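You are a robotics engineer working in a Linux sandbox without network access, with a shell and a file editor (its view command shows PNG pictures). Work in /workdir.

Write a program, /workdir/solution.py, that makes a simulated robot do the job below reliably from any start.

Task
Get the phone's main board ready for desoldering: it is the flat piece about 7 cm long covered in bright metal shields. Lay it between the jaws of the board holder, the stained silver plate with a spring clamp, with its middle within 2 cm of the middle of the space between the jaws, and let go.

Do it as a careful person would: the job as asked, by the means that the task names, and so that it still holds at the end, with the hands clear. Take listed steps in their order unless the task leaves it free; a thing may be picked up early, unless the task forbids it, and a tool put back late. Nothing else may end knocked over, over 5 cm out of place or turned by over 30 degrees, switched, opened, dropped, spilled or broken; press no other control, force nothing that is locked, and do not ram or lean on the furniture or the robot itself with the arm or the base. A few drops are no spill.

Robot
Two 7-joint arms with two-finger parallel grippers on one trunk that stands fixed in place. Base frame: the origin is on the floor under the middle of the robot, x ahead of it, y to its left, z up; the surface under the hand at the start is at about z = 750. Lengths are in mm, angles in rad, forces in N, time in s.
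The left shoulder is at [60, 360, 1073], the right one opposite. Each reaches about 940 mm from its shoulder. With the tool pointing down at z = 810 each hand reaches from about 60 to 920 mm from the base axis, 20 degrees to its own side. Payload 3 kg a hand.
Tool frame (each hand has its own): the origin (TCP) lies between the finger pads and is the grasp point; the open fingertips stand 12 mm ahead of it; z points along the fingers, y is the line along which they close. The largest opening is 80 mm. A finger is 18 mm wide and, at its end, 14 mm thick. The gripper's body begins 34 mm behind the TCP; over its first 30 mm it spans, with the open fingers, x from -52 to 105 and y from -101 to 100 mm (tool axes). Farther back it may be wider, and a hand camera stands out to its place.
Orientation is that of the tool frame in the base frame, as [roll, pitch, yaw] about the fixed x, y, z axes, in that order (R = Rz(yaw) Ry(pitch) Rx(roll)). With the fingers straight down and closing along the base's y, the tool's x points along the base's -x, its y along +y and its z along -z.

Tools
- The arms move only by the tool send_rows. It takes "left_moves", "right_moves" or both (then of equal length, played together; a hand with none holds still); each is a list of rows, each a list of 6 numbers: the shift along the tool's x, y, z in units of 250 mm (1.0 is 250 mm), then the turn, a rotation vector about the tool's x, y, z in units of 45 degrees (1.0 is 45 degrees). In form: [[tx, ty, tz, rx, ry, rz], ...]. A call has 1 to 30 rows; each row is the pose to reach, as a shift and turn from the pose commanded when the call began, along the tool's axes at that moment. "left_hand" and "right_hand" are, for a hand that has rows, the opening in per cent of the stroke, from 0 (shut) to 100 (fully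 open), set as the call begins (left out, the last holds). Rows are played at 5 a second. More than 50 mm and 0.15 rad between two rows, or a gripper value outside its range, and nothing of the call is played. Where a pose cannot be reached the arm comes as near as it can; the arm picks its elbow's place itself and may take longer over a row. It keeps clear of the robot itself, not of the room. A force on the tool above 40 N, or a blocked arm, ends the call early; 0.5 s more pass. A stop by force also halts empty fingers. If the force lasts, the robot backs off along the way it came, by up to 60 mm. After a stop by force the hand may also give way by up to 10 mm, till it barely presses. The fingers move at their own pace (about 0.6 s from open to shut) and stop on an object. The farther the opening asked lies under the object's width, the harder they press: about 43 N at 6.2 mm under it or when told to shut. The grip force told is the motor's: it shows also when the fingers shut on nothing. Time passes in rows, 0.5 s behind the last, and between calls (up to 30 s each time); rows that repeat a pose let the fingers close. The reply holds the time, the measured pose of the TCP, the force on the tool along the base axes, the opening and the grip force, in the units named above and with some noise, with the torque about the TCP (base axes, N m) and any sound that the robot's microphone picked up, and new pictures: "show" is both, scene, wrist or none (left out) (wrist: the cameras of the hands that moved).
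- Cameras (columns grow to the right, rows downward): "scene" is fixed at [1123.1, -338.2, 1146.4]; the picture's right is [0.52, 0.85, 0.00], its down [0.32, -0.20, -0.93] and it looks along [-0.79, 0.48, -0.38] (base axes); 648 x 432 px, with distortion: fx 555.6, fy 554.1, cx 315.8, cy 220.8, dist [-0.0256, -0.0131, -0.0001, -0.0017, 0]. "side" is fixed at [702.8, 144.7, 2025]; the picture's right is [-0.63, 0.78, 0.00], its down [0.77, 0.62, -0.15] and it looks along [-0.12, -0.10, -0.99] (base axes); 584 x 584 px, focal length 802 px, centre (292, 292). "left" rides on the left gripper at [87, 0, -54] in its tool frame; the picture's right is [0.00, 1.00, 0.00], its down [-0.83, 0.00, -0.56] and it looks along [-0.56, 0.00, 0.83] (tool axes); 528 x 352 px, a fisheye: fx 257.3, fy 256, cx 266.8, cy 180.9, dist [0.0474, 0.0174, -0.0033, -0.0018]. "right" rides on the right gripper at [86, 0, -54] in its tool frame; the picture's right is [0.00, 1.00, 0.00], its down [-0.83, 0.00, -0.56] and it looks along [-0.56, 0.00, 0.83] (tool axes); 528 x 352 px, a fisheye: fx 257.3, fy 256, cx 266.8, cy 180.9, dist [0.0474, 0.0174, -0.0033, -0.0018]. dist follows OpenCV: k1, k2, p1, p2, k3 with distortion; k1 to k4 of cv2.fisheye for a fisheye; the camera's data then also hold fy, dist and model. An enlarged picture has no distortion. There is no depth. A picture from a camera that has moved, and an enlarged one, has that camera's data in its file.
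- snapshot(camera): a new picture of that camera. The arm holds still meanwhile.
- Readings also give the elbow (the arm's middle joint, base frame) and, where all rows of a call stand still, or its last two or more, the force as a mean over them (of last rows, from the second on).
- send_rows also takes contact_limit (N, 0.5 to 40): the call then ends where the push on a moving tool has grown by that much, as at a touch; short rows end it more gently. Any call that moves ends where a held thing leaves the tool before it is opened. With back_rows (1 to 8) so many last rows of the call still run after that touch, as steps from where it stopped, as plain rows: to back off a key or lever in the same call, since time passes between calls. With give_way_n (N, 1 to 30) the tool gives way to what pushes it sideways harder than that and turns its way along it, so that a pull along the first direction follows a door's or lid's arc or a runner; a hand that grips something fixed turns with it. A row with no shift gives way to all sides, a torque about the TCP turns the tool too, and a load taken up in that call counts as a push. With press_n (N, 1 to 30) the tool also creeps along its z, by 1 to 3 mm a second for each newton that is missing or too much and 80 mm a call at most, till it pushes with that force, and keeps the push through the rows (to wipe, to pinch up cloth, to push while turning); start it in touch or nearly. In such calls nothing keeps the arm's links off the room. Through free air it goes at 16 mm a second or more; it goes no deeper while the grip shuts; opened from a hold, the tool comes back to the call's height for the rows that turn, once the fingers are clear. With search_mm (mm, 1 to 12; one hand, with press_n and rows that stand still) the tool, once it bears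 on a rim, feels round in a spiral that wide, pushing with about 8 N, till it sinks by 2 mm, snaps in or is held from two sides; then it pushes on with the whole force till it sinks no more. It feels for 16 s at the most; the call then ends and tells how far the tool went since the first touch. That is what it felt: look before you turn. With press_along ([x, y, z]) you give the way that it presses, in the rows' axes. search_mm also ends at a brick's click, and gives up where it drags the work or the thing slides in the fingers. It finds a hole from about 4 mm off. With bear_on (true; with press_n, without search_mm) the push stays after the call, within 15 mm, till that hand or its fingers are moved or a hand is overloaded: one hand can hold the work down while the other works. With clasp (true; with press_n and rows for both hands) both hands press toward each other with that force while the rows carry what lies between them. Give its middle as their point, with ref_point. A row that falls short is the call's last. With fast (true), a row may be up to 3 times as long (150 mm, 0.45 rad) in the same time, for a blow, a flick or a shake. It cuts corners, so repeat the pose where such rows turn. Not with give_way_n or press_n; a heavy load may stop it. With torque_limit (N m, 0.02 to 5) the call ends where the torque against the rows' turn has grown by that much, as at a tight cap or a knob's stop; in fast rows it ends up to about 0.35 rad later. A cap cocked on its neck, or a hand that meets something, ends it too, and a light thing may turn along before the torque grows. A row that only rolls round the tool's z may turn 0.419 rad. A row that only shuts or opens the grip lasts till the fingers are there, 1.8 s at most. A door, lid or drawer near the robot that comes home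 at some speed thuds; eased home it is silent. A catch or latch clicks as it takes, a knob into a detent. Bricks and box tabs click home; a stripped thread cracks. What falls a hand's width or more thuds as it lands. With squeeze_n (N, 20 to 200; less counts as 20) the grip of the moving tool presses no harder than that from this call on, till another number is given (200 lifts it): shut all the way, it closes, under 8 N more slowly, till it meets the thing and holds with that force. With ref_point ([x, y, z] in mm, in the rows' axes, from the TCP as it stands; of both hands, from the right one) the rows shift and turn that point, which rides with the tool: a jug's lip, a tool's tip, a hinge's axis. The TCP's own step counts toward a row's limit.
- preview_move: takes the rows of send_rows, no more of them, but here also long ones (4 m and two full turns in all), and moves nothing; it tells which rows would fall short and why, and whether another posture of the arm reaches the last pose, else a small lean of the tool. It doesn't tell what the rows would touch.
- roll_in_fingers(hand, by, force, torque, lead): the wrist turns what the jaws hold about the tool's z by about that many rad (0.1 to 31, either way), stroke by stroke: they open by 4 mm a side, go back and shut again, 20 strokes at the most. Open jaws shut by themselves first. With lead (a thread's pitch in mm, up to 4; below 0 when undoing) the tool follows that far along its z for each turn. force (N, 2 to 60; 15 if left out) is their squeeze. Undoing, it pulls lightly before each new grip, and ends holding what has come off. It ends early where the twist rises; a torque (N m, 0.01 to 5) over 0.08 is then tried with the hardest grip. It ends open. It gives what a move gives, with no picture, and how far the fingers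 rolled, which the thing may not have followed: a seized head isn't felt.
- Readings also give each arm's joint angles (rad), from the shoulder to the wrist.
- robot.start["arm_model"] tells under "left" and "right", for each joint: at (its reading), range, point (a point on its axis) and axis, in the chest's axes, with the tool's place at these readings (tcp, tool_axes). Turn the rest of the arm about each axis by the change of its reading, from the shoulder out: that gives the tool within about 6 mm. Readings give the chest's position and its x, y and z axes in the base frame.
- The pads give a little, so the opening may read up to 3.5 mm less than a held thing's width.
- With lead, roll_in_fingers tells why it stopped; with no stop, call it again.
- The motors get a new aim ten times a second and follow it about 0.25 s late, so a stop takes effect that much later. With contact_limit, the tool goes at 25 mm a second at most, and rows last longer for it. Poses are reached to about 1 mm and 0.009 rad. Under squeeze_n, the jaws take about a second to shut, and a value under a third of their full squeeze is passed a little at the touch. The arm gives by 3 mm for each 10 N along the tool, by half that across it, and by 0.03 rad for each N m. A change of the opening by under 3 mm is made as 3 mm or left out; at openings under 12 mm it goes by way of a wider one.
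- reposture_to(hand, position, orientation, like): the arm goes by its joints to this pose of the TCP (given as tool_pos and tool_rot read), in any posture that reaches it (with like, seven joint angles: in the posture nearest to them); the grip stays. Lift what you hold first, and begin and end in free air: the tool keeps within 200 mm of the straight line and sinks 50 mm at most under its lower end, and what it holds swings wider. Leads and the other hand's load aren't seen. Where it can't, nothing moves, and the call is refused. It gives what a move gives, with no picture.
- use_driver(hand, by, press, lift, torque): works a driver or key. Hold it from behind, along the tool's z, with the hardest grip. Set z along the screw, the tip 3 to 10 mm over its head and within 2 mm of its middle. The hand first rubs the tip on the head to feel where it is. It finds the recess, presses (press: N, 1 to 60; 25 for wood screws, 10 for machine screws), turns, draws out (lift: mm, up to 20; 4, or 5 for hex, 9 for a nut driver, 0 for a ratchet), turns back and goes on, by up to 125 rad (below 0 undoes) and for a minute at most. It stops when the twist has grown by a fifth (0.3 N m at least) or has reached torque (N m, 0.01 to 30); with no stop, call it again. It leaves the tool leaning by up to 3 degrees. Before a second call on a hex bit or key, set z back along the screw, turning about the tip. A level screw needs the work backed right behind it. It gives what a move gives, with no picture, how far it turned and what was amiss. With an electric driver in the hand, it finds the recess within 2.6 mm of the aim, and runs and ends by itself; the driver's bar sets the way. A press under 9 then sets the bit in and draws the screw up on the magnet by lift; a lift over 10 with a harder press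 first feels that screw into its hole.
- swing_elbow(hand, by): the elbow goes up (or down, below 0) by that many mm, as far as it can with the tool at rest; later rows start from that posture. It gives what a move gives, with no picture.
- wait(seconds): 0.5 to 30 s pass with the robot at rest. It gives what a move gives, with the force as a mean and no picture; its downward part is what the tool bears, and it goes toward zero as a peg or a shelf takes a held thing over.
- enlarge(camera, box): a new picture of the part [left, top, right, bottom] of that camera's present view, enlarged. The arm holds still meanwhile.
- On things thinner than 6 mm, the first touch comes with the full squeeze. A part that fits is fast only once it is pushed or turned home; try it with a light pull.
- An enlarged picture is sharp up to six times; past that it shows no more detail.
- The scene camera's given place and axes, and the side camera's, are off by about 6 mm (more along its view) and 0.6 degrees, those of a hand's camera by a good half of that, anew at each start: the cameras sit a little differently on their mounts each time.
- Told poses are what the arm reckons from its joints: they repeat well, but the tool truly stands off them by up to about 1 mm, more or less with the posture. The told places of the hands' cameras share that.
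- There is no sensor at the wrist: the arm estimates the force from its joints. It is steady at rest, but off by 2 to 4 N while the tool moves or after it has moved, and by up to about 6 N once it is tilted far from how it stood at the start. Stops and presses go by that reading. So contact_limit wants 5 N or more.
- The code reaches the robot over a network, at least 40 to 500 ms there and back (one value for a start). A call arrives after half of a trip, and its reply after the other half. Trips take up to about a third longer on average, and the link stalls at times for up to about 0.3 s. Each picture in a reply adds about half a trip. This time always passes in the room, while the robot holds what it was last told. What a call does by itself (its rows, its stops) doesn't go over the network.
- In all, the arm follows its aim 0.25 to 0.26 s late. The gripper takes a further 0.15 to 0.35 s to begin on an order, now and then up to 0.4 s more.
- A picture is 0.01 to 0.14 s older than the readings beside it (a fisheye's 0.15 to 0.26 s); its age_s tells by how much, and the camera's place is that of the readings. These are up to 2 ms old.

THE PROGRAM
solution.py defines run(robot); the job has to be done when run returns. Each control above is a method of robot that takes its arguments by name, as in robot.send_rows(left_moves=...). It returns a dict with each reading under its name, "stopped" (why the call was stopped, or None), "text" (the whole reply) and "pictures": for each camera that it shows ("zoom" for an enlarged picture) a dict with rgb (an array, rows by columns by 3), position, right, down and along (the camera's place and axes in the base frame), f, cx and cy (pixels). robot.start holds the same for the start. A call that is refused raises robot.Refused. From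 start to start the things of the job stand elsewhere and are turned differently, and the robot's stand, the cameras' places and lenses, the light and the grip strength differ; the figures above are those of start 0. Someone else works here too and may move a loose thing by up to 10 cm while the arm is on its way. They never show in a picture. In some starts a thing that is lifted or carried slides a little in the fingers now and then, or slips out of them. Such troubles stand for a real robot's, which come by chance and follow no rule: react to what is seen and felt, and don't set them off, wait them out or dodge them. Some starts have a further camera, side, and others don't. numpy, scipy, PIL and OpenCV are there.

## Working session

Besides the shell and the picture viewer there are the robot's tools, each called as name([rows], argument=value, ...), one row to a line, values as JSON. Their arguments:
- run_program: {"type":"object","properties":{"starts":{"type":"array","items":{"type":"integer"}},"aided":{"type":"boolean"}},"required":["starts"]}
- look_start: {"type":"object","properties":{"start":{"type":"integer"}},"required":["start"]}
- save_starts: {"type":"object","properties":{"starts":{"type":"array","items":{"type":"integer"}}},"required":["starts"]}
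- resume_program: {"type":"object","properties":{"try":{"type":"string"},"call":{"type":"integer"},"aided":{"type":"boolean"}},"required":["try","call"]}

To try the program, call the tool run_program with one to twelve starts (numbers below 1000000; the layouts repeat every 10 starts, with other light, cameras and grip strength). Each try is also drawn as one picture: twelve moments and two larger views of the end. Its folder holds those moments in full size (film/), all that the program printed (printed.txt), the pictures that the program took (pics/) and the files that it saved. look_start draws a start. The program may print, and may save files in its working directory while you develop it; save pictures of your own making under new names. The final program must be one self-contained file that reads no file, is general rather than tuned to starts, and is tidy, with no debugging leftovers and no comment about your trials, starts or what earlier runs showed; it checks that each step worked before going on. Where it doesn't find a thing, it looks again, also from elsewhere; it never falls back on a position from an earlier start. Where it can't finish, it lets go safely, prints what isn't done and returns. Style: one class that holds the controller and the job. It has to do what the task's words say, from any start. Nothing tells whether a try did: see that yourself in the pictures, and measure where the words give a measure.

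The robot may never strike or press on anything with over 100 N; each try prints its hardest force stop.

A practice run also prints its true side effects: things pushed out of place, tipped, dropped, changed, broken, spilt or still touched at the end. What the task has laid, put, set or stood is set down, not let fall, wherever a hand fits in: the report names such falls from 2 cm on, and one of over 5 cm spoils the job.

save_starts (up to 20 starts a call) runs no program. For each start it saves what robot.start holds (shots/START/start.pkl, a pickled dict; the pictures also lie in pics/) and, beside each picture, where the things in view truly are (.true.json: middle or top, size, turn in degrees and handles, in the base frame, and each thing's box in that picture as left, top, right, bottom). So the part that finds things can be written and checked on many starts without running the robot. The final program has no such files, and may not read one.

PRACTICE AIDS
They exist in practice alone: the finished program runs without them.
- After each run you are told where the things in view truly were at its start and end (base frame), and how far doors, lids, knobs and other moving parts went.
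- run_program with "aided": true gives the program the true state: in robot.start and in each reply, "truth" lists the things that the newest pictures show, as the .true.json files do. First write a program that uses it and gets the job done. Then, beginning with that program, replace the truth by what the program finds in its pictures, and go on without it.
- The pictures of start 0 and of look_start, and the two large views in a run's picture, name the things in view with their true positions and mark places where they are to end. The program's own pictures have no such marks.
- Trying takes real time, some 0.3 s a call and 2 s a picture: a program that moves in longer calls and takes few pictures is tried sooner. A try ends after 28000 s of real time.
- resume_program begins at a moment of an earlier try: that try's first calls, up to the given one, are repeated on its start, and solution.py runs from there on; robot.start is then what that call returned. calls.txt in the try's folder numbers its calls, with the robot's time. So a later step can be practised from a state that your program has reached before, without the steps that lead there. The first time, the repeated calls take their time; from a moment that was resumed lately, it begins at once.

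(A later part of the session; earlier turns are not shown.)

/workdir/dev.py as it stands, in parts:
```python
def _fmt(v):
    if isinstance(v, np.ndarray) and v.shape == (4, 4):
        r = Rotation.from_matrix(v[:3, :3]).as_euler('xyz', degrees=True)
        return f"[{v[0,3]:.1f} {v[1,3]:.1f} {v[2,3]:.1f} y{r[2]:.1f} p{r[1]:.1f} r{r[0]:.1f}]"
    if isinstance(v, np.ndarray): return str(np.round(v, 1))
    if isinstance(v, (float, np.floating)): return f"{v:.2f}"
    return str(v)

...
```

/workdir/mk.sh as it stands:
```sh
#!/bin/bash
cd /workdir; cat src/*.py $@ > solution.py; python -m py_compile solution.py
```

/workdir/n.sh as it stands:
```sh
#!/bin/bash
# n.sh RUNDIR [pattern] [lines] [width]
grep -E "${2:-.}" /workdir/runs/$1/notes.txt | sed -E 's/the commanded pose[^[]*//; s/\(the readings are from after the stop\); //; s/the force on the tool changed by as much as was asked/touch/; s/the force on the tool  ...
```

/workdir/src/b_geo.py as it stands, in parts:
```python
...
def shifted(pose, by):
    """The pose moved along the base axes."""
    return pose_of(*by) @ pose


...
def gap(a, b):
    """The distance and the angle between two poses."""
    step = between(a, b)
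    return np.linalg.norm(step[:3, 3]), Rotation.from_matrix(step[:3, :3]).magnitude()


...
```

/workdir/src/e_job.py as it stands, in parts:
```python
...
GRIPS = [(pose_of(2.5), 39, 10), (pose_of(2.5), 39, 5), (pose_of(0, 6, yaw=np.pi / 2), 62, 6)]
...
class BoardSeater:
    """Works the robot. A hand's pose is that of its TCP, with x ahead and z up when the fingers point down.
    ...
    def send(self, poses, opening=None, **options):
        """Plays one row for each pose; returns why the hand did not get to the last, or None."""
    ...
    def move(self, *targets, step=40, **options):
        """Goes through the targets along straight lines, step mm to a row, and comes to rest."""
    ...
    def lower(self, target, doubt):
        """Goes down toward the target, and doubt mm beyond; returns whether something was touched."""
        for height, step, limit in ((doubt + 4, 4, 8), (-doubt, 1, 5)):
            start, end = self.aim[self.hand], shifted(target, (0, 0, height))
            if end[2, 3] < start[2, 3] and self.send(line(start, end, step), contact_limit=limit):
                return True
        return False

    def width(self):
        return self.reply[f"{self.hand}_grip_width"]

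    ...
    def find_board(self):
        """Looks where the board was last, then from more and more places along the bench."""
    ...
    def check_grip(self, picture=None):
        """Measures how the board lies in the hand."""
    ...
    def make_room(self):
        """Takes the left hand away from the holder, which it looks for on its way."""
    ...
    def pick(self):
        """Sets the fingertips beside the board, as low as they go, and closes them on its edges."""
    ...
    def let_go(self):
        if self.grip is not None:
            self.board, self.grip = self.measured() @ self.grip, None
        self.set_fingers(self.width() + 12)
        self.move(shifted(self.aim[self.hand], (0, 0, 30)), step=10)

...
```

run_program(starts=[11,12,13,15,16,18,19,21], aided=true)

```text
start 11: the program ran to its end; ended at 63 s after 36 calls; force stops 0; side effects: none; picture: runs/017_start11/film.png
truly, at the start (base frame, mm): phone main board middle [588.0, -278.0, 754.0], turned -90.0 degrees; holder jaws top [543.0, 165.0, 772.0], turned -64.0 degrees; ring light thumbscrew middle [538.0, 307.0, 971.0], turned to -0.0 degrees (shut 0.0, open 360.0); zoom knob middle [522.0, 327.0, 997.0], turned to 0.0 degrees (shut 0.0, open 270.0); focus knob middle [661.0, 274.0, 965.0], turned to -0.2 degrees (shut -300.0, open 300.0); microscope head middle [562.0, 350.0, 1048.0], slid to -0.0 (shut -20.0, open 20.0); holder jaw middle [569.0, 178.0, 771.0], slid to -3.0 (shut -3.0, open 8.0); soldering iron middle [471.0, 205.0, 764.0], turned 180.0 degrees; board holder middle [560.0, 173.0, 769.0], turned -64.0 degrees; solder wick spool middle [511.0, 255.0, 764.0], turned -90.0 degrees; solder paste jar middle [566.0, 270.0, 775.0], turned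 10.0 degrees; toothbrush middle [525.0, 17.0, 758.0], turned 129.0 degrees; black screwdriver middle [644.0, 184.0, 768.0], turned -174.0 degrees; crumpled tissue middle [600.0, 40.0, 760.0]; glue tube cap middle [666.0, 176.0, 776.0], turned 174.0 degrees; used wick piece middle [551.0, -14.0, 753.0], turned -90.0 degrees
truly, at the end (base frame, mm): phone main board middle [545.0, 162.0, 774.0], turned -64.0 degrees; holder jaws top [543.0, 165.0, 772.0], turned -64.0 degrees; toothbrush middle [525.0, 17.0, 758.0], turned 129.0 degrees; soldering iron middle [471.0, 205.0, 764.0], turned 180.0 degrees; used wick piece middle [551.0, -14.0, 753.0], turned -90.0 degrees; grey screwdriver middle [528.0, -57.0, 761.0], turned 125.0 degrees; board holder middle [560.0, 173.0, 769.0], turned -64.0 degrees; crumpled tissue middle [600.0, 40.0, 760.0]; holder jaw middle [572.0, 179.0, 771.0], slid to -0.0 (shut -3.0, open 8.0); zoom knob middle [522.0, 327.0, 997.0], turned to 0.0 degrees (shut 0.0, open 270.0); flux syringe cap middle [529.0, -90.0, 762.0], turned 118.0 degrees; steel spatula middle [608.0, 7.0, 755.0], turned 128.0 degrees; flux syringe middle [562.0, -72.0, 762.0], turned 118.0 degrees; copper wick end middle [550.0, 206.0, 765.0], turned to 0.0 degrees (shut -60.0, open 60.0); copper wick middle middle [540.0, 219.0, 764.0], turned to 0.2 degrees (shut -60.0, open 60.0); soldering iron cord middle [491.0, 95.0, 687.0]
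truly, parts that move: ring light thumbscrew turns from 0 (shut) to 360 (open) degrees: -0 at the start, -0 to -0 on the way, -0 at the end; zoom knob turns from 0 (shut) to 270 (open) degrees: 0 at the start, 0 to 0 on the way, 0 at the end; focus knob turns from -300 (shut) to 300 (open) degrees: -0.2 at the start, -0.2 to -0.2 on the way, -0.2 at the end; microscope head slides from -20 (shut) to 20 (open) mm: -0 at the start, -0 to -0 on the way, -0 at the end; holder jaw slides from -3 (shut) to 8 (open) mm: -3 at the start, -3 to 2.3 on the way, -0 at the end; copper wick end turns from -60 (shut) to 60 (open) degrees: 0 at the start, 0 to 0 on the way, 0 at the end; copper wick middle turns from -60 (shut) to 60 (open) degrees: 0.2 at the start, 0.2 to 0.2 on the way, 0.2 at the end; tweezers arm turns from 0 (shut) to 3 (open) degrees: -0 at the start, -0 to -0 on the way, -0 at the end
The board is clamped between the jaws of the holder.

start 12: the program ran to its end; ended at 564 s after 319 calls; force stops 1, the hardest at 40 N; side effects: none; picture: runs/017_start12/film.png
truly, at the start (base frame, mm): phone main board middle [607.0, -195.0, 754.0], turned -90.0 degrees; holder jaws top [543.0, 265.0, 772.0], turned -64.0 degrees; focus knob middle [661.0, 374.0, 965.0], turned to -0.2 degrees (shut -300.0, open 300.0); ring light thumbscrew middle [538.0, 407.0, 971.0], turned to -0.0 degrees (shut 0.0, open 360.0); zoom knob middle [522.0, 427.0, 997.0], turned to 0.0 degrees (shut 0.0, open 270.0); microscope head middle [562.0, 450.0, 1048.0], slid to -0.0 (shut -20.0, open 20.0); stencil case middle [512.0, -50.0, 754.0], turned -90.0 degrees; plastic pry pick middle [545.0, -50.0, 753.0], turned -90.0 degrees; flux syringe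 cap middle [529.0, 10.0, 762.0], turned 118.0 degrees; holder jaw middle [569.0, 278.0, 771.0], slid to -3.0 (shut -3.0, open 8.0); earpiece speaker middle [554.0, -2.0, 754.0], turned -89.0 degrees; phone battery middle [617.0, -30.0, 760.0], turned -91.0 degrees; board holder middle [560.0, 273.0, 769.0], turned -64.0 degrees; grey screwdriver middle [528.0, 43.0, 761.0], turned 125.0 degrees; alcohol bottle cap middle [697.0, 62.0, 868.0], turned -138.0 degrees; opened phone middle [629.0, -32.0, 757.0], turned -91.0 degrees
truly, at the end (base frame, mm): phone main board middle [510.0, 50.0, 753.0], turned -82.0 degrees; holder jaws top [543.0, 265.0, 772.0], turned -64.0 degrees; grey screwdriver middle [521.0, 30.0, 761.0], turned 112.0 degrees; flux syringe cap middle [531.0, 2.0, 762.0], turned 119.0 degrees; toothbrush middle [526.0, 116.0, 758.0], turned 126.0 degrees; used wick piece middle [551.0, 86.0, 753.0], turned -90.0 degrees; flux syringe middle [564.0, 20.0, 762.0], turned 119.0 degrees; earpiece speaker middle [554.0, -2.0, 754.0], turned -89.0 degrees; stencil case middle [512.0, -50.0, 754.0], turned -90.0 degrees; solder offcut middle [534.0, 154.0, 753.0], turned -90.0 degrees; plastic pry pick middle [545.0, -50.0, 753.0], turned -90.0 degrees; steel spatula middle [615.0, 104.0, 757.0], turned 117.0 degrees; crumpled tissue middle [601.0, 139.0, 759.0]; charging board middle [627.0, 64.0, 754.0], turned -90.0 degrees; phone battery middle [617.0, -30.0, 760.0], turned -90.0 degrees; flex cable middle [633.0, 39.0, 755.0], turned -90.0 degrees
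truly, parts that move: focus knob turns from -300 (shut) to 300 (open) degrees: -0.2 at the start, -0.2 to -0.2 on the way, -0.2 at the end; ring light thumbscrew turns from 0 (shut) to 360 (open) degrees: -0 at the start, -0 to -0 on the way, -0 at the end; zoom knob turns from 0 (shut) to 270 (open) degrees: 0 at the start, 0 to 0 on the way, 0 at the end; microscope head slides from -20 (shut) to 20 (open) mm: -0 at the start, -0 to -0 on the way, -0 at the end; holder jaw slides from -3 (shut) to 8 (open) mm: -3 at the start, -3 to -3 on the way, -3 at the end; copper wick end turns from -60 (shut) to 60 (open) degrees: 0 at the start, 0 to 0 on the way, 0 at the end; copper wick root turns from -60 (shut) to 60 (open) degrees: 2.2 at the start, 2.2 to 2.2 on the way, 2.2 at the end; plate temperature dial turns from 0 (shut) to 270 (open) degrees: 0 at the start, 0 to 0 on the way, 0 at the end
attempt stopped in row 10 (left hand): the held thing left the tool; the commanded pose is now the measured one
attempt a finger has come down on something
attempt a finger has come down on something
attempt the fingers have not closed on the board's edges
attempt there was no room for the fingers beside the board
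attempt a finger has come down on something
attempt a finger has come down on something
attempt a finger has come down on something
attempt there was no room for the fingers beside the board
attempt a finger has come down on something
attempt a finger has come down on something
attempt a finger has come down on something
attempt there was no room for the fingers beside the board
attempt a finger has come down on something
attempt the fingers have not closed on the board's edges
attempt a finger has come down on something
attempt there was no room for the fingers beside the board
attempt a finger has come down on something
attempt the fingers have not closed on the board's edges
attempt a finger has come down on something
attempt there was no room for the fingers beside the board
attempt a finger has come down on something
attempt stopped in row 3 (left hand): the held thing left the tool; the commanded pose is now the measured one
attempt a finger has come down on something
attempt there was no room for the fingers beside the board
attempt a finger has come down on something
attempt stopped in row 2 (left hand): the held thing left the tool; the commanded pose is now the measured one
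attempt a finger has come down on something
attempt there was no room for the fingers beside the board
Not done: the board is not clamped between the jaws of the holder.

start 13: the program ran to its end; ended at 81 s after 55 calls; force stops 0; side effects: none; picture: runs/017_start13/film.png
truly, at the start (base frame, mm): phone main board middle [584.0, -218.0, 754.0], turned -90.0 degrees; holder jaws top [543.0, 215.0, 772.0], turned -64.0 degrees; focus knob middle [661.0, 324.0, 965.0], turned to -0.2 degrees (shut -300.0, open 300.0); ring light thumbscrew middle [538.0, 357.0, 971.0], turned to -0.0 degrees (shut 0.0, open 360.0); microscope head middle [562.0, 400.0, 1048.0], slid to -0.0 (shut -20.0, open 20.0); zoom knob middle [522.0, 377.0, 997.0], turned to 0.0 degrees (shut 0.0, open 270.0); ring light switch middle [630.0, 439.0, 1023.0], turned to 44.0 degrees (shut 0.0, open 44.0); stencil case middle [512.0, -100.0, 754.0], turned -90.0 degrees; plastic pry pick middle [545.0, -100.0, 753.0], turned -90.0 degrees; flux syringe cap middle [529.0, -40.0, 762.0], turned 118.0 degrees; glue tube cap middle [666.0, 226.0, 776.0], turned 174.0 degrees; earpiece speaker middle [554.0, -52.0, 754.0], turned -89.0 degrees; holder jaw middle [569.0, 228.0, 771.0], slid to -3.0 (shut -3.0, open 8.0); black screwdriver middle [644.0, 235.0, 768.0], turned -174.0 degrees; phone battery middle [617.0, -80.0, 760.0], turned -91.0 degrees; grey screwdriver middle [528.0, -7.0, 761.0], turned 125.0 degrees
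truly, at the end (base frame, mm): phone main board middle [545.0, 212.0, 773.0], turned -64.0 degrees; holder jaws top [543.0, 215.0, 772.0], turned -64.0 degrees; toothbrush middle [525.0, 67.0, 758.0], turned 129.0 degrees; grey screwdriver middle [528.0, -7.0, 761.0], turned 125.0 degrees; used wick piece middle [551.0, 36.0, 753.0], turned -90.0 degrees; flux syringe cap middle [529.0, -40.0, 762.0], turned 118.0 degrees; flux syringe middle [562.0, -22.0, 762.0], turned 118.0 degrees; crumpled tissue middle [600.0, 90.0, 760.0]; steel spatula middle [608.0, 57.0, 755.0], turned 128.0 degrees; earpiece speaker middle [554.0, -52.0, 754.0], turned -89.0 degrees; stencil case middle [512.0, -100.0, 754.0], turned -90.0 degrees; zoom knob middle [522.0, 377.0, 997.0], turned to 0.0 degrees (shut 0.0, open 270.0); soldering iron middle [471.0, 255.0, 764.0], turned 180.0 degrees; charging board middle [627.0, 14.0, 754.0], turned -90.0 degrees; board holder middle [560.0, 223.0, 769.0], turned -64.0 degrees; plastic pry pick middle [545.0, -100.0, 753.0], turned -90.0 degrees
truly, parts that move: focus knob turns from -300 (shut) to 300 (open) degrees: -0.2 at the start, -0.2 to -0.2 on the way, -0.2 at the end; ring light thumbscrew turns from 0 (shut) to 360 (open) degrees: -0 at the start, -0 to -0 on the way, -0 at the end; microscope head slides from -20 (shut) to 20 (open) mm: -0 at the start, -0 to -0 on the way, -0 at the end; zoom knob turns from 0 (shut) to 270 (open) degrees: 0 at the start, 0 to 0 on the way, 0 at the end; ring light switch turns from 0 (shut) to 44 (open) degrees: 44 at the start, 44 to 44 on the way, 44 at the end; holder jaw slides from -3 (shut) to 8 (open) mm: -3 at the start, -3 to 2.2 on the way, -0 at the end; tweezers arm turns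 from 0 (shut) to 3 (open) degrees: -0 at the start, -0 to -0 on the way, -0 at the end; copper wick middle turns from -60 (shut) to 60 (open) degrees: 0.2 at the start, 0.2 to 0.2 on the way, 0.2 at the end
attempt stopped in row 2 (right hand): the held thing left the tool; the commanded pose is now the measured one
The board is clamped between the jaws of the holder.

start 15: the program ran to its end; ended at 107 s after 61 calls; force stops 0; side effects: none; picture: runs/017_start15/film.png
truly, at the start (base frame, mm): phone main board middle [543.0, -255.0, 754.0], turned -90.0 degrees; holder jaws top [493.0, 215.0, 772.0], turned -64.0 degrees; focus knob middle [611.0, 324.0, 965.0], turned to -0.2 degrees (shut -300.0, open 300.0); ring light thumbscrew middle [488.0, 357.0, 971.0], turned to -0.0 degrees (shut 0.0, open 360.0); alcohol bottle cap middle [647.0, 12.0, 868.0], turned -138.0 degrees; zoom knob middle [472.0, 377.0, 997.0], turned to 0.0 degrees (shut 0.0, open 270.0); holder jaw middle [519.0, 228.0, 771.0], slid to -3.0 (shut -3.0, open 8.0); board holder middle [510.0, 223.0, 769.0], turned -64.0 degrees; crumpled tissue middle [550.0, 90.0, 760.0]; microscope head middle [512.0, 400.0, 1048.0], slid to -0.0 (shut -20.0, open 20.0); toothbrush middle [475.0, 67.0, 758.0], turned 129.0 degrees; black screwdriver middle [594.0, 235.0, 768.0], turned -174.0 degrees; glue tube cap middle [616.0, 226.0, 776.0], turned 174.0 degrees; steel spatula middle [558.0, 57.0, 755.0], turned 128.0 degrees; charging socket middle [617.0, 117.0, 754.0], turned -90.0 degrees; used wick piece middle [501.0, 36.0, 753.0], turned -90.0 degrees
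truly, at the end (base frame, mm): phone main board middle [494.0, 211.0, 773.0], turned -65.0 degrees; holder jaws top [493.0, 215.0, 772.0], turned -64.0 degrees; toothbrush middle [475.0, 67.0, 758.0], turned 129.0 degrees; grey screwdriver middle [478.0, -7.0, 761.0], turned 125.0 degrees; used wick piece middle [501.0, 36.0, 753.0], turned -90.0 degrees; flux syringe middle [512.0, -22.0, 762.0], turned 118.0 degrees; flux syringe cap middle [479.0, -40.0, 762.0], turned 118.0 degrees; crumpled tissue middle [550.0, 90.0, 760.0]; zoom knob middle [472.0, 377.0, 997.0], turned to 0.0 degrees (shut 0.0, open 270.0); steel spatula middle [558.0, 57.0, 755.0], turned 128.0 degrees; alcohol bottle cap middle [647.0, 12.0, 868.0], turned -138.0 degrees; earpiece speaker middle [504.0, -52.0, 754.0], turned -89.0 degrees; charging board middle [577.0, 14.0, 754.0], turned -90.0 degrees; green film scrap middle [587.0, 44.0, 753.0], turned -90.0 degrees; flex cable middle [583.0, -11.0, 755.0], turned -90.0 degrees; dark sim tray middle [602.0, 35.0, 756.0], turned -90.0 degrees
truly, parts that move: focus knob turns from -300 (shut) to 300 (open) degrees: -0.2 at the start, -0.2 to -0.2 on the way, -0.2 at the end; ring light thumbscrew turns from 0 (shut) to 360 (open) degrees: -0 at the start, -0 to -0 on the way, -0 at the end; zoom knob turns from 0 (shut) to 270 (open) degrees: 0 at the start, 0 to 0 on the way, 0 at the end; holder jaw slides from -3 (shut) to 8 (open) mm: -3 at the start, -3 to 1.9 on the way, -0 at the end; microscope head slides from -20 (shut) to 20 (open) mm: -0 at the start, -0 to -0 on the way, -0 at the end; copper wick root turns from -60 (shut) to 60 (open) degrees: 2.2 at the start, 2.2 to 2.2 on the way, 2.2 at the end; tweezers arm turns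 from 0 (shut) to 3 (open) degrees: -0 at the start, -0 to -0 on the way, -0 at the end; copper wick middle turns from -60 (shut) to 60 (open) degrees: 0.2 at the start, 0.2 to 0.2 on the way, 0.2 at the end
attempt the board has moved
attempt stopped in row 5 (right hand): the held thing left the tool; the commanded pose is now the measured one
The board is clamped between the jaws of the holder.

start 16: the program ran to its end; ended at 139 s after 85 calls; force stops 0; side effects: none; picture: runs/017_start16/film.png
truly, at the start (base frame, mm): phone main board middle [609.0, -259.0, 754.0], turned -90.0 degrees; holder jaws top [543.0, 165.0, 772.0], turned -64.0 degrees; ring light thumbscrew middle [538.0, 307.0, 971.0], turned to -0.0 degrees (shut 0.0, open 360.0); zoom knob middle [522.0, 327.0, 997.0], turned to 0.0 degrees (shut 0.0, open 270.0); microscope head middle [562.0, 350.0, 1048.0], slid to -0.0 (shut -20.0, open 20.0); focus knob middle [661.0, 274.0, 965.0], turned to -0.2 degrees (shut -300.0, open 300.0); soldering iron middle [471.0, 205.0, 764.0], turned 180.0 degrees; board holder middle [560.0, 173.0, 769.0], turned -64.0 degrees; holder jaw middle [569.0, 178.0, 771.0], slid to -3.0 (shut -3.0, open 8.0); solder wick spool middle [511.0, 255.0, 764.0], turned -90.0 degrees; solder paste jar middle [566.0, 270.0, 775.0], turned 10.0 degrees; toothbrush middle [525.0, 17.0, 758.0], turned 129.0 degrees; black screwdriver middle [644.0, 185.0, 768.0], turned -174.0 degrees; crumpled tissue middle [600.0, 40.0, 760.0]; glue tube cap middle [666.0, 176.0, 776.0], turned 174.0 degrees; green chip middle [608.0, 294.0, 761.0], turned -94.0 degrees
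truly, at the end (base frame, mm): phone main board middle [545.0, 161.0, 773.0], turned -65.0 degrees; holder jaws top [543.0, 165.0, 772.0], turned -64.0 degrees; toothbrush middle [525.0, 17.0, 758.0], turned 129.0 degrees; soldering iron middle [471.0, 205.0, 764.0], turned 180.0 degrees; used wick piece middle [551.0, -14.0, 753.0], turned -90.0 degrees; grey screwdriver middle [528.0, -57.0, 761.0], turned 125.0 degrees; board holder middle [560.0, 173.0, 769.0], turned -64.0 degrees; crumpled tissue middle [600.0, 40.0, 760.0]; holder jaw middle [571.0, 179.0, 771.0], slid to 0.0 (shut -3.0, open 8.0); zoom knob middle [522.0, 327.0, 997.0], turned to 0.0 degrees (shut 0.0, open 270.0); flux syringe cap middle [529.0, -90.0, 762.0], turned 118.0 degrees; steel spatula middle [608.0, 7.0, 755.0], turned 128.0 degrees; flux syringe middle [562.0, -72.0, 762.0], turned 118.0 degrees; copper wick end middle [550.0, 206.0, 765.0], turned to 0.0 degrees (shut -60.0, open 60.0); copper wick middle middle [540.0, 220.0, 764.0], turned to 0.2 degrees (shut -60.0, open 60.0); soldering iron cord middle [491.0, 95.0, 687.0]
truly, parts that move: ring light thumbscrew turns from 0 (shut) to 360 (open) degrees: -0 at the start, -0 to -0 on the way, -0 at the end; zoom knob turns from 0 (shut) to 270 (open) degrees: 0 at the start, 0 to 0 on the way, 0 at the end; microscope head slides from -20 (shut) to 20 (open) mm: -0 at the start, -0 to -0 on the way, -0 at the end; focus knob turns from -300 (shut) to 300 (open) degrees: -0.2 at the start, -0.2 to -0.2 on the way, -0.2 at the end; holder jaw slides from -3 (shut) to 8 (open) mm: -3 at the start, -3 to 2.1 on the way, 0 at the end; tweezers arm turns from 0 (shut) to 3 (open) degrees: -0 at the start, -0 to -0 on the way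, -0 at the end; copper wick end turns from -60 (shut) to 60 (open) degrees: 0 at the start, 0 to 0 on the way, 0 at the end; copper wick middle turns from -60 (shut) to 60 (open) degrees: 0.2 at the start, 0.2 to 0.2 on the way, 0.2 at the end
attempt the board has moved
attempt the fingers have not closed on the board's edges
attempt stopped in row 4 (right hand): the held thing left the tool; the commanded pose is now the measured one
attempt there was no room for the fingers beside the board
The board is clamped between the jaws of the holder.

start 18: the program ran to its end; ended at 61 s after 37 calls; force stops 0; side effects: none; picture: runs/017_start18/film.png
truly, at the start (base frame, mm): phone main board middle [616.0, -245.0, 754.0], turned -90.0 degrees; holder jaws top [543.0, 215.0, 772.0], turned -64.0 degrees; ring light thumbscrew middle [538.0, 357.0, 971.0], turned to -0.0 degrees (shut 0.0, open 360.0); zoom knob middle [522.0, 377.0, 997.0], turned to 0.0 degrees (shut 0.0, open 270.0); soldering iron middle [471.0, 255.0, 764.0], turned 180.0 degrees; microscope head middle [562.0, 400.0, 1048.0], slid to -0.0 (shut -20.0, open 20.0); copper wick root middle [528.0, 281.0, 763.0], turned to 2.2 degrees (shut -60.0, open 60.0); solder wick spool middle [511.0, 305.0, 764.0], turned -90.0 degrees; board holder middle [560.0, 223.0, 769.0], turned -64.0 degrees; copper wick end middle [550.0, 256.0, 765.0], turned to 0.0 degrees (shut -60.0, open 60.0); holder jaw middle [569.0, 228.0, 771.0], slid to -3.0 (shut -3.0, open 8.0); focus knob middle [661.0, 324.0, 965.0], turned to -0.2 degrees (shut -300.0, open 300.0); stencil case middle [512.0, -100.0, 754.0], turned -90.0 degrees; plastic pry pick middle [545.0, -100.0, 753.0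], turned -90.0 degrees; solder paste jar middle [566.0, 320.0, 775.0], turned 10.0 degrees; toothbrush middle [525.0, 67.0, 758.0], turned 129.0 degrees
truly, at the end (base frame, mm): phone main board middle [545.0, 211.0, 773.0], turned -65.0 degrees; holder jaws top [543.0, 215.0, 772.0], turned -64.0 degrees; toothbrush middle [525.0, 67.0, 758.0], turned 129.0 degrees; grey screwdriver middle [528.0, -7.0, 761.0], turned 125.0 degrees; used wick piece middle [551.0, 36.0, 753.0], turned -90.0 degrees; flux syringe cap middle [529.0, -40.0, 762.0], turned 118.0 degrees; flux syringe middle [562.0, -22.0, 762.0], turned 118.0 degrees; crumpled tissue middle [600.0, 90.0, 760.0]; steel spatula middle [608.0, 57.0, 755.0], turned 128.0 degrees; earpiece speaker middle [554.0, -52.0, 754.0], turned -89.0 degrees; stencil case middle [512.0, -100.0, 754.0], turned -90.0 degrees; zoom knob middle [522.0, 377.0, 997.0], turned to 0.0 degrees (shut 0.0, open 270.0); soldering iron middle [471.0, 255.0, 764.0], turned 180.0 degrees; charging board middle [627.0, 14.0, 754.0], turned -90.0 degrees; board holder middle [560.0, 223.0, 769.0], turned -64.0 degrees; plastic pry pick middle [545.0, -100.0, 753.0], turned -90.0 degrees
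truly, parts that move: ring light thumbscrew turns from 0 (shut) to 360 (open) degrees: -0 at the start, -0 to -0 on the way, -0 at the end; zoom knob turns from 0 (shut) to 270 (open) degrees: 0 at the start, 0 to 0 on the way, 0 at the end; microscope head slides from -20 (shut) to 20 (open) mm: -0 at the start, -0 to -0 on the way, -0 at the end; copper wick root turns from -60 (shut) to 60 (open) degrees: 2.2 at the start, 2.2 to 2.2 on the way, 2.2 at the end; copper wick end turns from -60 (shut) to 60 (open) degrees: 0 at the start, 0 to 0 on the way, 0 at the end; holder jaw slides from -3 (shut) to 8 (open) mm: -3 at the start, -3 to 1.5 on the way, -0 at the end; focus knob turns from -300 (shut) to 300 (open) degrees: -0.2 at the start, -0.2 to -0.2 on the way, -0.2 at the end; tweezers arm turns from 0 (shut) to 3 (open) degrees: -0 at the start, -0 to -0 on the way, -0 at the end
The board is clamped between the jaws of the holder.

start 19: the program ran to its end; ended at 79 s after 42 calls; force stops 0; side effects: none; picture: runs/017_start19/film.png
truly, at the start (base frame, mm): phone main board middle [587.0, -168.0, 754.0], turned -90.0 degrees; holder jaws top [543.0, 265.0, 772.0], turned -64.0 degrees; ring light thumbscrew middle [538.0, 407.0, 971.0], turned to -0.0 degrees (shut 0.0, open 360.0); zoom knob middle [522.0, 427.0, 997.0], turned to 0.0 degrees (shut 0.0, open 270.0); microscope head middle [562.0, 450.0, 1048.0], slid to -0.0 (shut -20.0, open 20.0); focus knob middle [661.0, 374.0, 965.0], turned to -0.2 degrees (shut -300.0, open 300.0); holder jaw middle [569.0, 278.0, 771.0], slid to -3.0 (shut -3.0, open 8.0); board holder middle [560.0, 273.0, 769.0], turned -64.0 degrees; soldering iron middle [471.0,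 305.0, 764.0], turned 180.0 degrees; copper wick end middle [550.0, 306.0, 765.0], turned to 0.0 degrees (shut -60.0, open 60.0); copper wick middle middle [540.0, 319.0, 764.0], turned to 0.2 degrees (shut -60.0, open 60.0); copper wick root middle [528.0, 331.0, 763.0], turned to 2.2 degrees (shut -60.0, open 60.0); solder wick spool middle [511.0, 355.0, 764.0], turned -90.0 degrees; solder paste jar middle [566.0, 370.0, 775.0], turned 10.0 degrees; stencil case middle [512.0, -50.0, 754.0], turned -90.0 degrees; plastic pry pick middle [545.0, -50.0, 753.0], turned -90.0 degrees
truly, at the end (base frame, mm): phone main board middle [546.0, 262.0, 773.0], turned -65.0 degrees; holder jaws top [544.0, 266.0, 772.0], turned -65.0 degrees; grey screwdriver middle [528.0, 43.0, 761.0], turned 125.0 degrees; flux syringe cap middle [529.0, 10.0, 762.0], turned 118.0 degrees; toothbrush middle [525.0, 117.0, 758.0], turned 129.0 degrees; used wick piece middle [551.0, 86.0, 753.0], turned -90.0 degrees; flux syringe middle [562.0, 28.0, 762.0], turned 118.0 degrees; earpiece speaker middle [554.0, -2.0, 754.0], turned -89.0 degrees; stencil case middle [512.0, -50.0, 754.0], turned -90.0 degrees; plastic pry pick middle [545.0, -50.0, 753.0], turned -90.0 degrees; steel spatula middle [608.0, 107.0, 755.0], turned 128.0 degrees; crumpled tissue middle [600.0, 140.0, 760.0]; charging board middle [627.0, 64.0, 754.0], turned -90.0 degrees; flex cable middle [633.0, 39.0, 755.0], turned -90.0 degrees; alcohol bottle cap middle [697.0, 62.0, 868.0], turned -138.0 degrees; phone battery middle [617.0, -30.0, 760.0], turned -91.0 degrees
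truly, parts that move: ring light thumbscrew turns from 0 (shut) to 360 (open) degrees: -0 at the start, -0 to -0 on the way, -0 at the end; zoom knob turns from 0 (shut) to 270 (open) degrees: 0 at the start, 0 to 0 on the way, 0 at the end; microscope head slides from -20 (shut) to 20 (open) mm: -0 at the start, -0 to -0 on the way, -0 at the end; focus knob turns from -300 (shut) to 300 (open) degrees: -0.2 at the start, -0.2 to -0.2 on the way, -0.2 at the end; holder jaw slides from -3 (shut) to 8 (open) mm: -3 at the start, -3 to 2.6 on the way, -0 at the end; copper wick end turns from -60 (shut) to 60 (open) degrees: 0 at the start, 0 to 0 on the way, 0 at the end; copper wick middle turns from -60 (shut) to 60 (open) degrees: 0.2 at the start, 0.2 to 0.2 on the way, 0.2 at the end; copper wick root turns from -60 (shut) to 60 (open) degrees: 2.2 at the start, 2.2 to 2.4 on the way, 2.4 at the end
The board is clamped between the jaws of the holder.

start 21: the program ran to its end; ended at 87 s after 49 calls; force stops 0; side effects: none; picture: runs/017_start21/film.png
truly, at the start (base frame, mm): phone main board middle [588.0, -278.0, 754.0], turned -90.0 degrees; holder jaws top [543.0, 165.0, 772.0], turned -64.0 degrees; ring light thumbscrew middle [538.0, 307.0, 971.0], turned to -0.0 degrees (shut 0.0, open 360.0); focus knob middle [661.0, 274.0, 965.0], turned to -0.2 degrees (shut -300.0, open 300.0); zoom knob middle [522.0, 327.0, 997.0], turned to 0.0 degrees (shut 0.0, open 270.0); microscope head middle [562.0, 350.0, 1048.0], slid to -0.0 (shut -20.0, open 20.0); holder jaw middle [569.0, 178.0, 771.0], slid to -3.0 (shut -3.0, open 8.0); copper wick end middle [550.0, 206.0, 765.0], turned to 0.0 degrees (shut -60.0, open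 60.0); board holder middle [560.0, 173.0, 769.0], turned -64.0 degrees; solder paste jar middle [566.0, 270.0, 775.0], turned 10.0 degrees; glue tube cap middle [666.0, 176.0, 776.0], turned 174.0 degrees; black screwdriver middle [644.0, 184.0, 768.0], turned -174.0 degrees; solder wick spool middle [511.0, 255.0, 764.0], turned -90.0 degrees; glue tube middle [672.0, 235.0, 772.0], turned 174.0 degrees; soldering iron middle [471.0, 205.0, 764.0], turned 180.0 degrees; paste jar lid middle [635.0, 269.0, 764.0], turned -90.0 degrees
truly, at the end (base frame, mm): phone main board middle [546.0, 161.0, 773.0], turned -65.0 degrees; holder jaws top [544.0, 165.0, 772.0], turned -64.0 degrees; toothbrush middle [525.0, 17.0, 758.0], turned 129.0 degrees; soldering iron middle [471.0, 205.0, 764.0], turned 180.0 degrees; used wick piece middle [551.0, -14.0, 753.0], turned -90.0 degrees; grey screwdriver middle [528.0, -57.0, 761.0], turned 125.0 degrees; board holder middle [560.0, 173.0, 769.0], turned -64.0 degrees; crumpled tissue middle [600.0, 40.0, 760.0]; holder jaw middle [572.0, 179.0, 771.0], slid to -0.0 (shut -3.0, open 8.0); steel spatula middle [608.0, 7.0, 755.0], turned 128.0 degrees; flux syringe cap middle [529.0, -90.0, 762.0], turned 118.0 degrees; flux syringe middle [562.0, -72.0, 762.0], turned 118.0 degrees; copper wick end middle [550.0, 206.0, 765.0], turned to 0.0 degrees (shut -60.0, open 60.0); copper wick middle middle [540.0, 219.0, 764.0], turned to 0.2 degrees (shut -60.0, open 60.0); soldering iron cord middle [491.0, 95.0, 687.0]; copper wick root middle [528.0, 231.0, 763.0], turned to 2.2 degrees (shut -60.0, open 60.0)
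truly, parts that move: ring light thumbscrew turns from 0 (shut) to 360 (open) degrees: -0 at the start, -0 to -0 on the way, -0 at the end; focus knob turns from -300 (shut) to 300 (open) degrees: -0.2 at the start, -0.2 to -0.2 on the way, -0.2 at the end; zoom knob turns from 0 (shut) to 270 (open) degrees: 0 at the start, 0 to 0 on the way, 0 at the end; microscope head slides from -20 (shut) to 20 (open) mm: -0 at the start, -0 to -0 on the way, -0 at the end; holder jaw slides from -3 (shut) to 8 (open) mm: -3 at the start, -3 to 2.3 on the way, -0 at the end; copper wick end turns from -60 (shut) to 60 (open) degrees: 0 at the start, 0 to 0 on the way, 0 at the end; tweezers arm turns from 0 (shut) to 3 (open) degrees: -0 at the start, -0 to -0 on the way, -0 at the end; copper wick root turns from -60 (shut) to 60 (open) degrees: 2.2 at the start, 2.2 to 2.2 on the way, 2.2 at the end
attempt the board has moved
The board is clamped between the jaws of the holder.
```

```bash
cd /workdir; for r in 13 15 16; do echo == $r; ./n.sh 017_start$r 'FAIL|width|STOP|slide|costs' 70 125 | sed -E 's/ jaw.*//' | grep -v "FAIL attempt ro"; done; echo == 12;  ./n.sh 017_start12 'FAIL|width|STOP|slide|costs|see_b' 44 125 | sed -E 's/ jaw.*//'| tail -28
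```

```text
== 13
13 r costs [ 0.  5. 10.] 
21.7 r STOP row 24: touch; [586.1 -214.4 764.9 y0.1 p0.1 r-0] [-1.5, 0.3, -0.3] 58.90 None 
26.8 r width 38.40 [586.3 -214.5 765.1 y0.1 p0 r-0]  B[583, -215, 754] y-89 t0 [753, 756]
27.9 r STOP row 2: the held thing left the tool; [586.1 -214.6 780.6 y0.1 p-0.3 r0.1] [-0.5, 1.2, -1.5] 28.10 None 
37.1 r costs [0. 5.] 
43.9 r STOP row 10: touch; [586.4 -217.3 765 y0.6 p-0.2 r0.1] [-1.5, 0.1, -0.5] 49.00 None 
48.7 r width 38.40 [586.4 -217.3 765 y0.6 p-0.2 r0.1]  B[583, -218, 756] y-89 t3 [753, 758]
== 15
15.2 r FAIL attempt the board has moved 
25.9 r costs [ 0.  5. 10.] 
34.9 r STOP row 17: touch; [597.2 -204 765.3 y9.4 p0.1 r-0.1] [-0.8, -1.5, -1] 59.00 None 
41.2 r width 38.40 [597.2 -204.4 765.5 y9.4 p0.1 r-0.1]  B[590, -206, 755] y-80 t1 [753, 757]
43.7 r STOP row 5: the held thing left the tool; [596.8 -204.4 804.6 y9.4 p0.1 r-0.1] [-1.4, -0.1, -0.7] 0.00 None 
54.8 r costs [0. 5.] 
62.9 r STOP row 10: touch; [597.5 -201.8 765.5 y10.3 p0.1 r-0.1] [-0.3, -0.7, -0.2] 49.00 None 
68.9 r width 38.40 [597.1 -201.8 765.5 y10.2 p0 r-0.2]  B[589, -204, 755] y-80 t2 [753, 758]
== 16
13.1 r costs [ 0.  5. 10.] 
22.3 r STOP row 23: touch; [607.3 -257.4 765.3 y0 p0 r-0] [1.4, 1.5, -0.1] 58.90 None 
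24.6 r FAIL attempt the board has moved 
33.8 r costs [3. 5.] 
42.1 r STOP row 20: touch; [563.5 -202.6 769.3 y12.7 p0.1 r0.2] [0, 1.1, 1.7] 49.00 None 
48 r width 0.00 [563.6 -202.7 769.4 y12.7 p0.1 r0.1]  B[566, -204, 754] y-77 t0 [753, 756]
48 r FAIL attempt the fingers have not closed on the board's edges 
56.5 r costs [0.] 
68.1 r STOP row 24: touch; [558.8 -197.4 765.6 y102.6 p0.3 r-0] [-0.5, -0.1, -1.4] 73.40 None 
73.4 r width 58.30 [559.1 -197.7 765.9 y102.5 p0.3 r-0.1]  B[561, -205, 754] y-77 t0 [753, 756]
75.3 r STOP row 4: the held thing left the tool; [558.7 -197.8 800.1 y102.9 p0.3 r-0.2] [1.2, 0.2, -2.4] 36.00 None 
87.9 r slide [0 0 0] 
87.9 r FAIL attempt there was no room for the fingers beside the board 
95.9 r costs [ 9.5  7.5 10. ] 
103 r STOP row 10: touch; [558.6 -203.9 766 y13 p0 r-0.1] [-1.7, -0.4, 0.6] 49.00 None 
108.1 r width 24.60 [558.6 -203.7 766.3 y13 p-0.1 r-0.2]  B[562, -209, 754] y-77 t0 [753, 756]
== 12
86.5 l see_board 0.82 [550.1 85.4 758.8 y17.8 p-8.7 r4.5]  B[552, 86, 760] y-72 t9 [753, 767]
90.7 l see_board 0.85 [550 85 759 y17.7 p-8.4 r4.1]  B[552, 86, 760] y-72 t9 [753, 767]
90.7 l costs [15. 19. 42.] 
97.2 l STOP row 7: touch; [552 85.9 774.7 y17.4 p0.2 r0.2] [0.8, 0.3, 0.8] 58.70 None 
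97.2 l FAIL attempt a finger has come down on something 
101.7 l see_board 0.83 [549.9 84.7 759.2 y17.7 p-8.4 r3.8]  B[552, 86, 760] y-72 t9 [753, 767]
104.1 l see_board 0.86 [549.9 84.8 759.1 y17.6 p-8.4 r3.9]  B[552, 86, 760] y-72 t9 [753, 767]
104.1 l costs [13.5 37. ] 
110.4 l STOP row 5: touch; [552.7 85.6 774.6 y17.9 p-0.1 r-0.2] [0.5, 0.2, 2.5] 48.60 None 
110.4 l FAIL attempt a finger has come down on something 
114.4 l see_board 0.80 [550.4 84.3 758.7 y17.1 p-5.8 r8.1]  B[552, 86, 759] y-72 t10 [752, 766]
116.8 l see_board 0.83 [550.2 84.6 758.7 y17.1 p-5.7 r8.1]  B[552, 86, 759] y-72 t10 [752, 766]
116.8 l costs [29.] 
126.2 l STOP row 10: touch; [548.4 89.9 768.8 y-72.2 p0 r-0.1] [2.2, -0.9, 4.3] 73.60 None 
128.6 l see_board 0.23 [550.5 83.1 755.9 y12 p-6.6 r8.3]  B[552, 83, 757] y-78 t5 [753, 762]
128.6 l see_board 0.09 [568.3 104.9 754.6 y-121.4 p0.1 r-2.7]  B[552, 83, 757] y-78 t5 [753, 762]
128.6 l see_board 0.05 [570.6 139.7 753.8 y-80.4 p-1 r4]  B[552, 83, 757] y-78 t5 [753, 762]
128.6 l see_board 0.26 [549.8 80.2 753.1 y7.4 p-1.9 r-4]  B[552, 83, 757] y-78 t5 [753, 762]
128.6 l see_board 0.07 [503.8 20.8 749.2 y141.9 p3.9 r-1]  B[552, 83, 757] y-78 t5 [753, 762]
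136.4 l see_board 0.90 [549.6 82.6 757.3 y12 p-5.4 r0]  B[552, 83, 757] y-78 t5 [753, 762]
141.1 l width 0.00 [549.5 85 902.7 y0.2 p-0.3 r0.2]  B[552, 83, 757] y-78 t5 [753, 762]
141.1 l FAIL attempt the fingers have not closed on the board's edges 
147.6 l see_board 0.90 [549.7 82.5 757.5 y12 p-5.4 r0]  B[552, 83, 757] y-78 t5 [753, 762]
150.6 l see_board 0.86 [550.3 81.7 756.6 y12 p-5.3 r-0.2]  B[552, 83, 757] y-78 t5 [753, 762]
150.6 l slide [-8 -4  0] 
160.3 l STOP row 18: touch; [551.5 88.9 770.5 y12.1 p-0.3 r0.2] [2.1, -1, 1.6] 0.00 None 
165 l FAIL attempt there was no room for the fingers beside the board 
169.4 l see_board 0.81 [539 76.3 756.8 y9.6 p-1.2 r-6.8]  B[541, 77, 757] y-80 t7 [753, 762]
```

```bash
cd /workdir; cat > x2.py <<'E'


def run(robot):
    s = BoardSeater(robot)
    s.make_room(); s.hand = 'right'; s.find_board()
    s.note = lambda *a: None
    out = open('x.txt', 'w')
    def watch(tag, n, lift=40):
        p = s.aim[s.hand]; t0 = s.reply['time']; g = s.grip
        msg = f"{tag} w {s.width()} F {s.reply['right_grasp_force']} {_fmt(g)}"
        try:
            s.move(shifted(p, (0, 0, lift)), step=10)
            for k in range(n):
                s.check_grip()
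                d, a = gap(g, s.grip)
                if d > 0.5 or a > 0.03: msg += f" | {s.reply['time']-t0:.1f}s w {s.width()} {_fmt(s.grip)}"; g = s.grip
                s.move(shifted(p, (-30 * (k % 2 == 0), 0, lift)), step=30)
            msg += f" held {s.reply['time']-t0:.0f}s"
            s.lower(p, 3)
        except RuntimeError as e:
            msg += f" LOST {s.reply['time']-t0:.1f}s w {s.reply['right_grip_width']} " + str(e)[11:18]
        print(msg, file=out, flush=True)
        s.let_go(); s.find_board()
    for sq in (20, 20, 20, 20, 20, 20, 200, 200, 200, 200):
        s.send([s.aim[s.hand]], squeeze_n=sq)
        for _ in range(4):
            try:
                s.untried = list(GRIPS); s.pick(); break
            except RuntimeError as e:
                s.let_go(); s.find_board()
        else: continue
        watch(f'sq {sq}', 6)
E
./mk.sh dev.py x2.py
```

```text
(no output)
```

run_program(starts=[13,12], aided=true)

```text
start 13: the program ran to its end; ended at 771 s after 493 calls; force stops 0; side effects: none; picture: runs/018_start13/film.png
truly, at the start (base frame, mm): phone main board middle [584.0, -218.0, 754.0], turned -90.0 degrees; holder jaws top [543.0, 215.0, 772.0], turned -64.0 degrees; focus knob middle [661.0, 324.0, 965.0], turned to -0.2 degrees (shut -300.0, open 300.0); ring light thumbscrew middle [538.0, 357.0, 971.0], turned to -0.0 degrees (shut 0.0, open 360.0); microscope head middle [562.0, 400.0, 1048.0], slid to -0.0 (shut -20.0, open 20.0); zoom knob middle [522.0, 377.0, 997.0], turned to 0.0 degrees (shut 0.0, open 270.0); ring light switch middle [630.0, 439.0, 1023.0], turned to 44.0 degrees (shut 0.0, open 44.0); stencil case middle [512.0, -100.0, 754.0], turned -90.0 degrees; plastic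 pry pick middle [545.0, -100.0, 753.0], turned -90.0 degrees; flux syringe cap middle [529.0, -40.0, 762.0], turned 118.0 degrees; glue tube cap middle [666.0, 226.0, 776.0], turned 174.0 degrees; earpiece speaker middle [554.0, -52.0, 754.0], turned -89.0 degrees; holder jaw middle [569.0, 228.0, 771.0], slid to -3.0 (shut -3.0, open 8.0); black screwdriver middle [644.0, 235.0, 768.0], turned -174.0 degrees; phone battery middle [617.0, -80.0, 760.0], turned -91.0 degrees; grey screwdriver middle [528.0, -7.0, 761.0], turned 125.0 degrees
truly, at the end (base frame, mm): phone main board middle [585.0, -161.0, 754.0], turned -80.0 degrees; holder jaws top [543.0, 215.0, 772.0], turned -64.0 degrees; phone battery middle [619.0, -100.0, 759.0], turned -83.0 degrees; opened phone middle [629.0, -97.0, 757.0], turned -83.0 degrees; plastic pry pick middle [545.0, -100.0, 753.0], turned -90.0 degrees; stencil case middle [512.0, -100.0, 754.0], turned -90.0 degrees; earpiece speaker middle [553.0, -52.0, 754.0], turned -89.0 degrees; marker pen middle [704.0, -128.0, 757.0], turned 0.0 degrees; flux syringe cap middle [529.0, -40.0, 762.0], turned 118.0 degrees; flux syringe middle [562.0, -22.0, 762.0], turned 118.0 degrees; marker pen cap middle [704.0, -78.0, 758.0], turned 0.0 degrees; vibration motor middle [681.0, -43.0, 754.0], turned -90.0 degrees; purple screwdriver middle [721.0, -97.0, 757.0], turned 2.0 degrees; flex cable middle [633.0, -11.0, 755.0], turned -90.0 degrees; grey screwdriver middle [528.0, -7.0, 761.0], turned 125.0 degrees; tweezers arm middle [727.0, -89.0, 757.0], turned to -0.0 degrees (shut 0.0, open 3.0)
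truly, parts that move: focus knob turns from -300 (shut) to 300 (open) degrees: -0.2 at the start, -0.2 to -0.2 on the way, -0.2 at the end; ring light thumbscrew turns from 0 (shut) to 360 (open) degrees: -0 at the start, -0 to -0 on the way, -0 at the end; microscope head slides from -20 (shut) to 20 (open) mm: -0 at the start, -0 to -0 on the way, -0 at the end; zoom knob turns from 0 (shut) to 270 (open) degrees: 0 at the start, 0 to 0 on the way, 0 at the end; ring light switch turns from 0 (shut) to 44 (open) degrees: 44 at the start, 44 to 44 on the way, 44 at the end; holder jaw slides from -3 (shut) to 8 (open) mm: -3 at the start, -3 to -3 on the way, -3 at the end; tweezers arm turns from 0 (shut) to 3 (open) degrees: -0 at the start, -0 to -0 on the way, -0 at the end

start 12: the program ran to its end; ended at 410 s after 290 calls; force stops 0; side effects: none; picture: runs/018_start12/film.png
truly, at the start (base frame, mm): phone main board middle [607.0, -195.0, 754.0], turned -90.0 degrees; holder jaws top [543.0, 265.0, 772.0], turned -64.0 degrees; focus knob middle [661.0, 374.0, 965.0], turned to -0.2 degrees (shut -300.0, open 300.0); ring light thumbscrew middle [538.0, 407.0, 971.0], turned to -0.0 degrees (shut 0.0, open 360.0); zoom knob middle [522.0, 427.0, 997.0], turned to 0.0 degrees (shut 0.0, open 270.0); microscope head middle [562.0, 450.0, 1048.0], slid to -0.0 (shut -20.0, open 20.0); stencil case middle [512.0, -50.0, 754.0], turned -90.0 degrees; plastic pry pick middle [545.0, -50.0, 753.0], turned -90.0 degrees; flux syringe cap middle [529.0, 10.0, 762.0], turned 118.0 degrees; holder jaw middle [569.0, 278.0, 771.0], slid to -3.0 (shut -3.0, open 8.0); earpiece speaker middle [554.0, -2.0, 754.0], turned -89.0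 degrees; phone battery middle [617.0, -30.0, 760.0], turned -91.0 degrees; board holder middle [560.0, 273.0, 769.0], turned -64.0 degrees; grey screwdriver middle [528.0, 43.0, 761.0], turned 125.0 degrees; alcohol bottle cap middle [697.0, 62.0, 868.0], turned -138.0 degrees; opened phone middle [629.0, -32.0, 757.0], turned -91.0 degrees
truly, at the end (base frame, mm): phone main board middle [619.0, -253.0, 753.0], turned -95.0 degrees; holder jaws top [543.0, 265.0, 772.0], turned -64.0 degrees; steel dipping dish middle [705.0, -310.0, 764.0], turned -90.0 degrees; marker pen middle [703.0, -78.0, 757.0], turned -1.0 degrees; preheating plate cord middle [831.0, -244.0, 766.0]; opened phone middle [629.0, -32.0, 757.0], turned -91.0 degrees; plastic pry pick middle [545.0, -50.0, 753.0], turned -90.0 degrees; phone battery middle [617.0, -30.0, 760.0], turned -91.0 degrees; iron stand middle [785.0, -85.0, 772.0], turned -90.0 degrees; stencil case middle [512.0, -50.0, 754.0], turned -90.0 degrees; purple screwdriver middle [721.0, -47.0, 757.0], turned 2.0 degrees; tweezers arm middle [727.0, -39.0, 757.0], turned to -0.0 degrees (shut 0.0, open 3.0); marker pen cap middle [703.0, -28.0, 757.0], turned -1.0 degrees; plate temperature dial middle [770.0, -434.0, 779.0], turned to 0.0 degrees (shut 0.0, open 270.0); earpiece speaker middle [554.0, -2.0, 754.0], turned -89.0 degrees; vibration motor middle [681.0, 7.0, 754.0], turned -90.0 degrees
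truly, parts that move: focus knob turns from -300 (shut) to 300 (open) degrees: -0.2 at the start, -0.2 to -0.2 on the way, -0.2 at the end; ring light thumbscrew turns from 0 (shut) to 360 (open) degrees: -0 at the start, -0 to -0 on the way, -0 at the end; zoom knob turns from 0 (shut) to 270 (open) degrees: 0 at the start, 0 to 0 on the way, 0 at the end; microscope head slides from -20 (shut) to 20 (open) mm: -0 at the start, -0 to -0 on the way, -0 at the end; holder jaw slides from -3 (shut) to 8 (open) mm: -3 at the start, -3 to -3 on the way, -3 at the end; copper wick end turns from -60 (shut) to 60 (open) degrees: 0 at the start, 0 to 0 on the way, 0 at the end; copper wick root turns from -60 (shut) to 60 (open) degrees: 2.2 at the start, 2.2 to 2.2 on the way, 2.2 at the end; plate temperature dial turns from 0 (shut) to 270 (open) degrees: 0 at the start, 0 to 0 on the way, 0 at the end
```

```bash
cd /workdir; cat runs/018_start13/x.txt; echo; cat runs/018_start12/x.txt
```

```text
sq 20 w 38.6 F 17.5 [-1.0 -0.0 -12.2 y0.7 p-0.0 r-0.2] | 7.1s w 38.6 [-1.5 -0.2 -12.4 y0.7 p0.1 r-0.4] held 16s
sq 20 w 38.6 F 17.4 [-1.5 0.1 -12.0 y0.6 p0.5 r0.0] | 9.2s w 38.6 [-1.8 -0.3 -12.0 y0.6 p0.7 r-0.2] held 16s
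sq 20 w 38.6 F 17.9 [-2.2 -0.3 -11.6 y0.5 p0.1 r-1.0] | 4.7s w 38.6 [1.6 -0.3 -12.6 y1.0 p-0.9 r-0.2] | 6.8s w 38.6 [1.4 0.3 -12.6 y1.0 p-1.0 r-0.4] | 8.8s w 38.6 [1.6 -0.2 -12.6 y1.0 p-1.0 r-0.3] LOST 10.9s w 22.6 row 3 (
sq 20 w 38.6 F 17.8 [-2.2 -0.2 -12.0 y0.5 p0.3 r-0.0] held 14s
sq 20 w 38.6 F 17.1 [-2.6 0.1 -12.3 y0.5 p0.3 r-0.3] LOST 10.3s w 34.9 row 3 (
sq 20 w 38.6 F 16.9 [-1.7 0.0 -11.9 y0.5 p-0.1 r-1.1] LOST 2.1s w 34.9 row 6 (
sq 200 w 38.2 F 44.6 [-2.6 -0.2 -11.9 y0.5 p0.0 r1.7] | 2.6s w 38.2 [-2.9 -0.1 -11.3 y0.5 p0.0 r1.6] held 15s
sq 200 w 38.2 F 44.7 [-2.5 -0.3 -11.7 y0.0 p-0.3 r-2.8] held 15s
sq 200 w 24.8 F 44.9 [-1.9 -6.4 -12.9 y0.1 p1.6 r5.5] LOST 2.0s w 0.0 row 5 (
sq 200 w 25.0 F 44.5 [-2.0 -6.6 -12.4 y-0.1 p0.3 r2.3] | 4.4s w 25.0 [-1.8 -6.3 -12.9 y0.1 p0.3 r3.0] | 8.1s w 25.0 [-2.0 -6.9 -12.8 y0.1 p0.3 r3.0] held 14s
```

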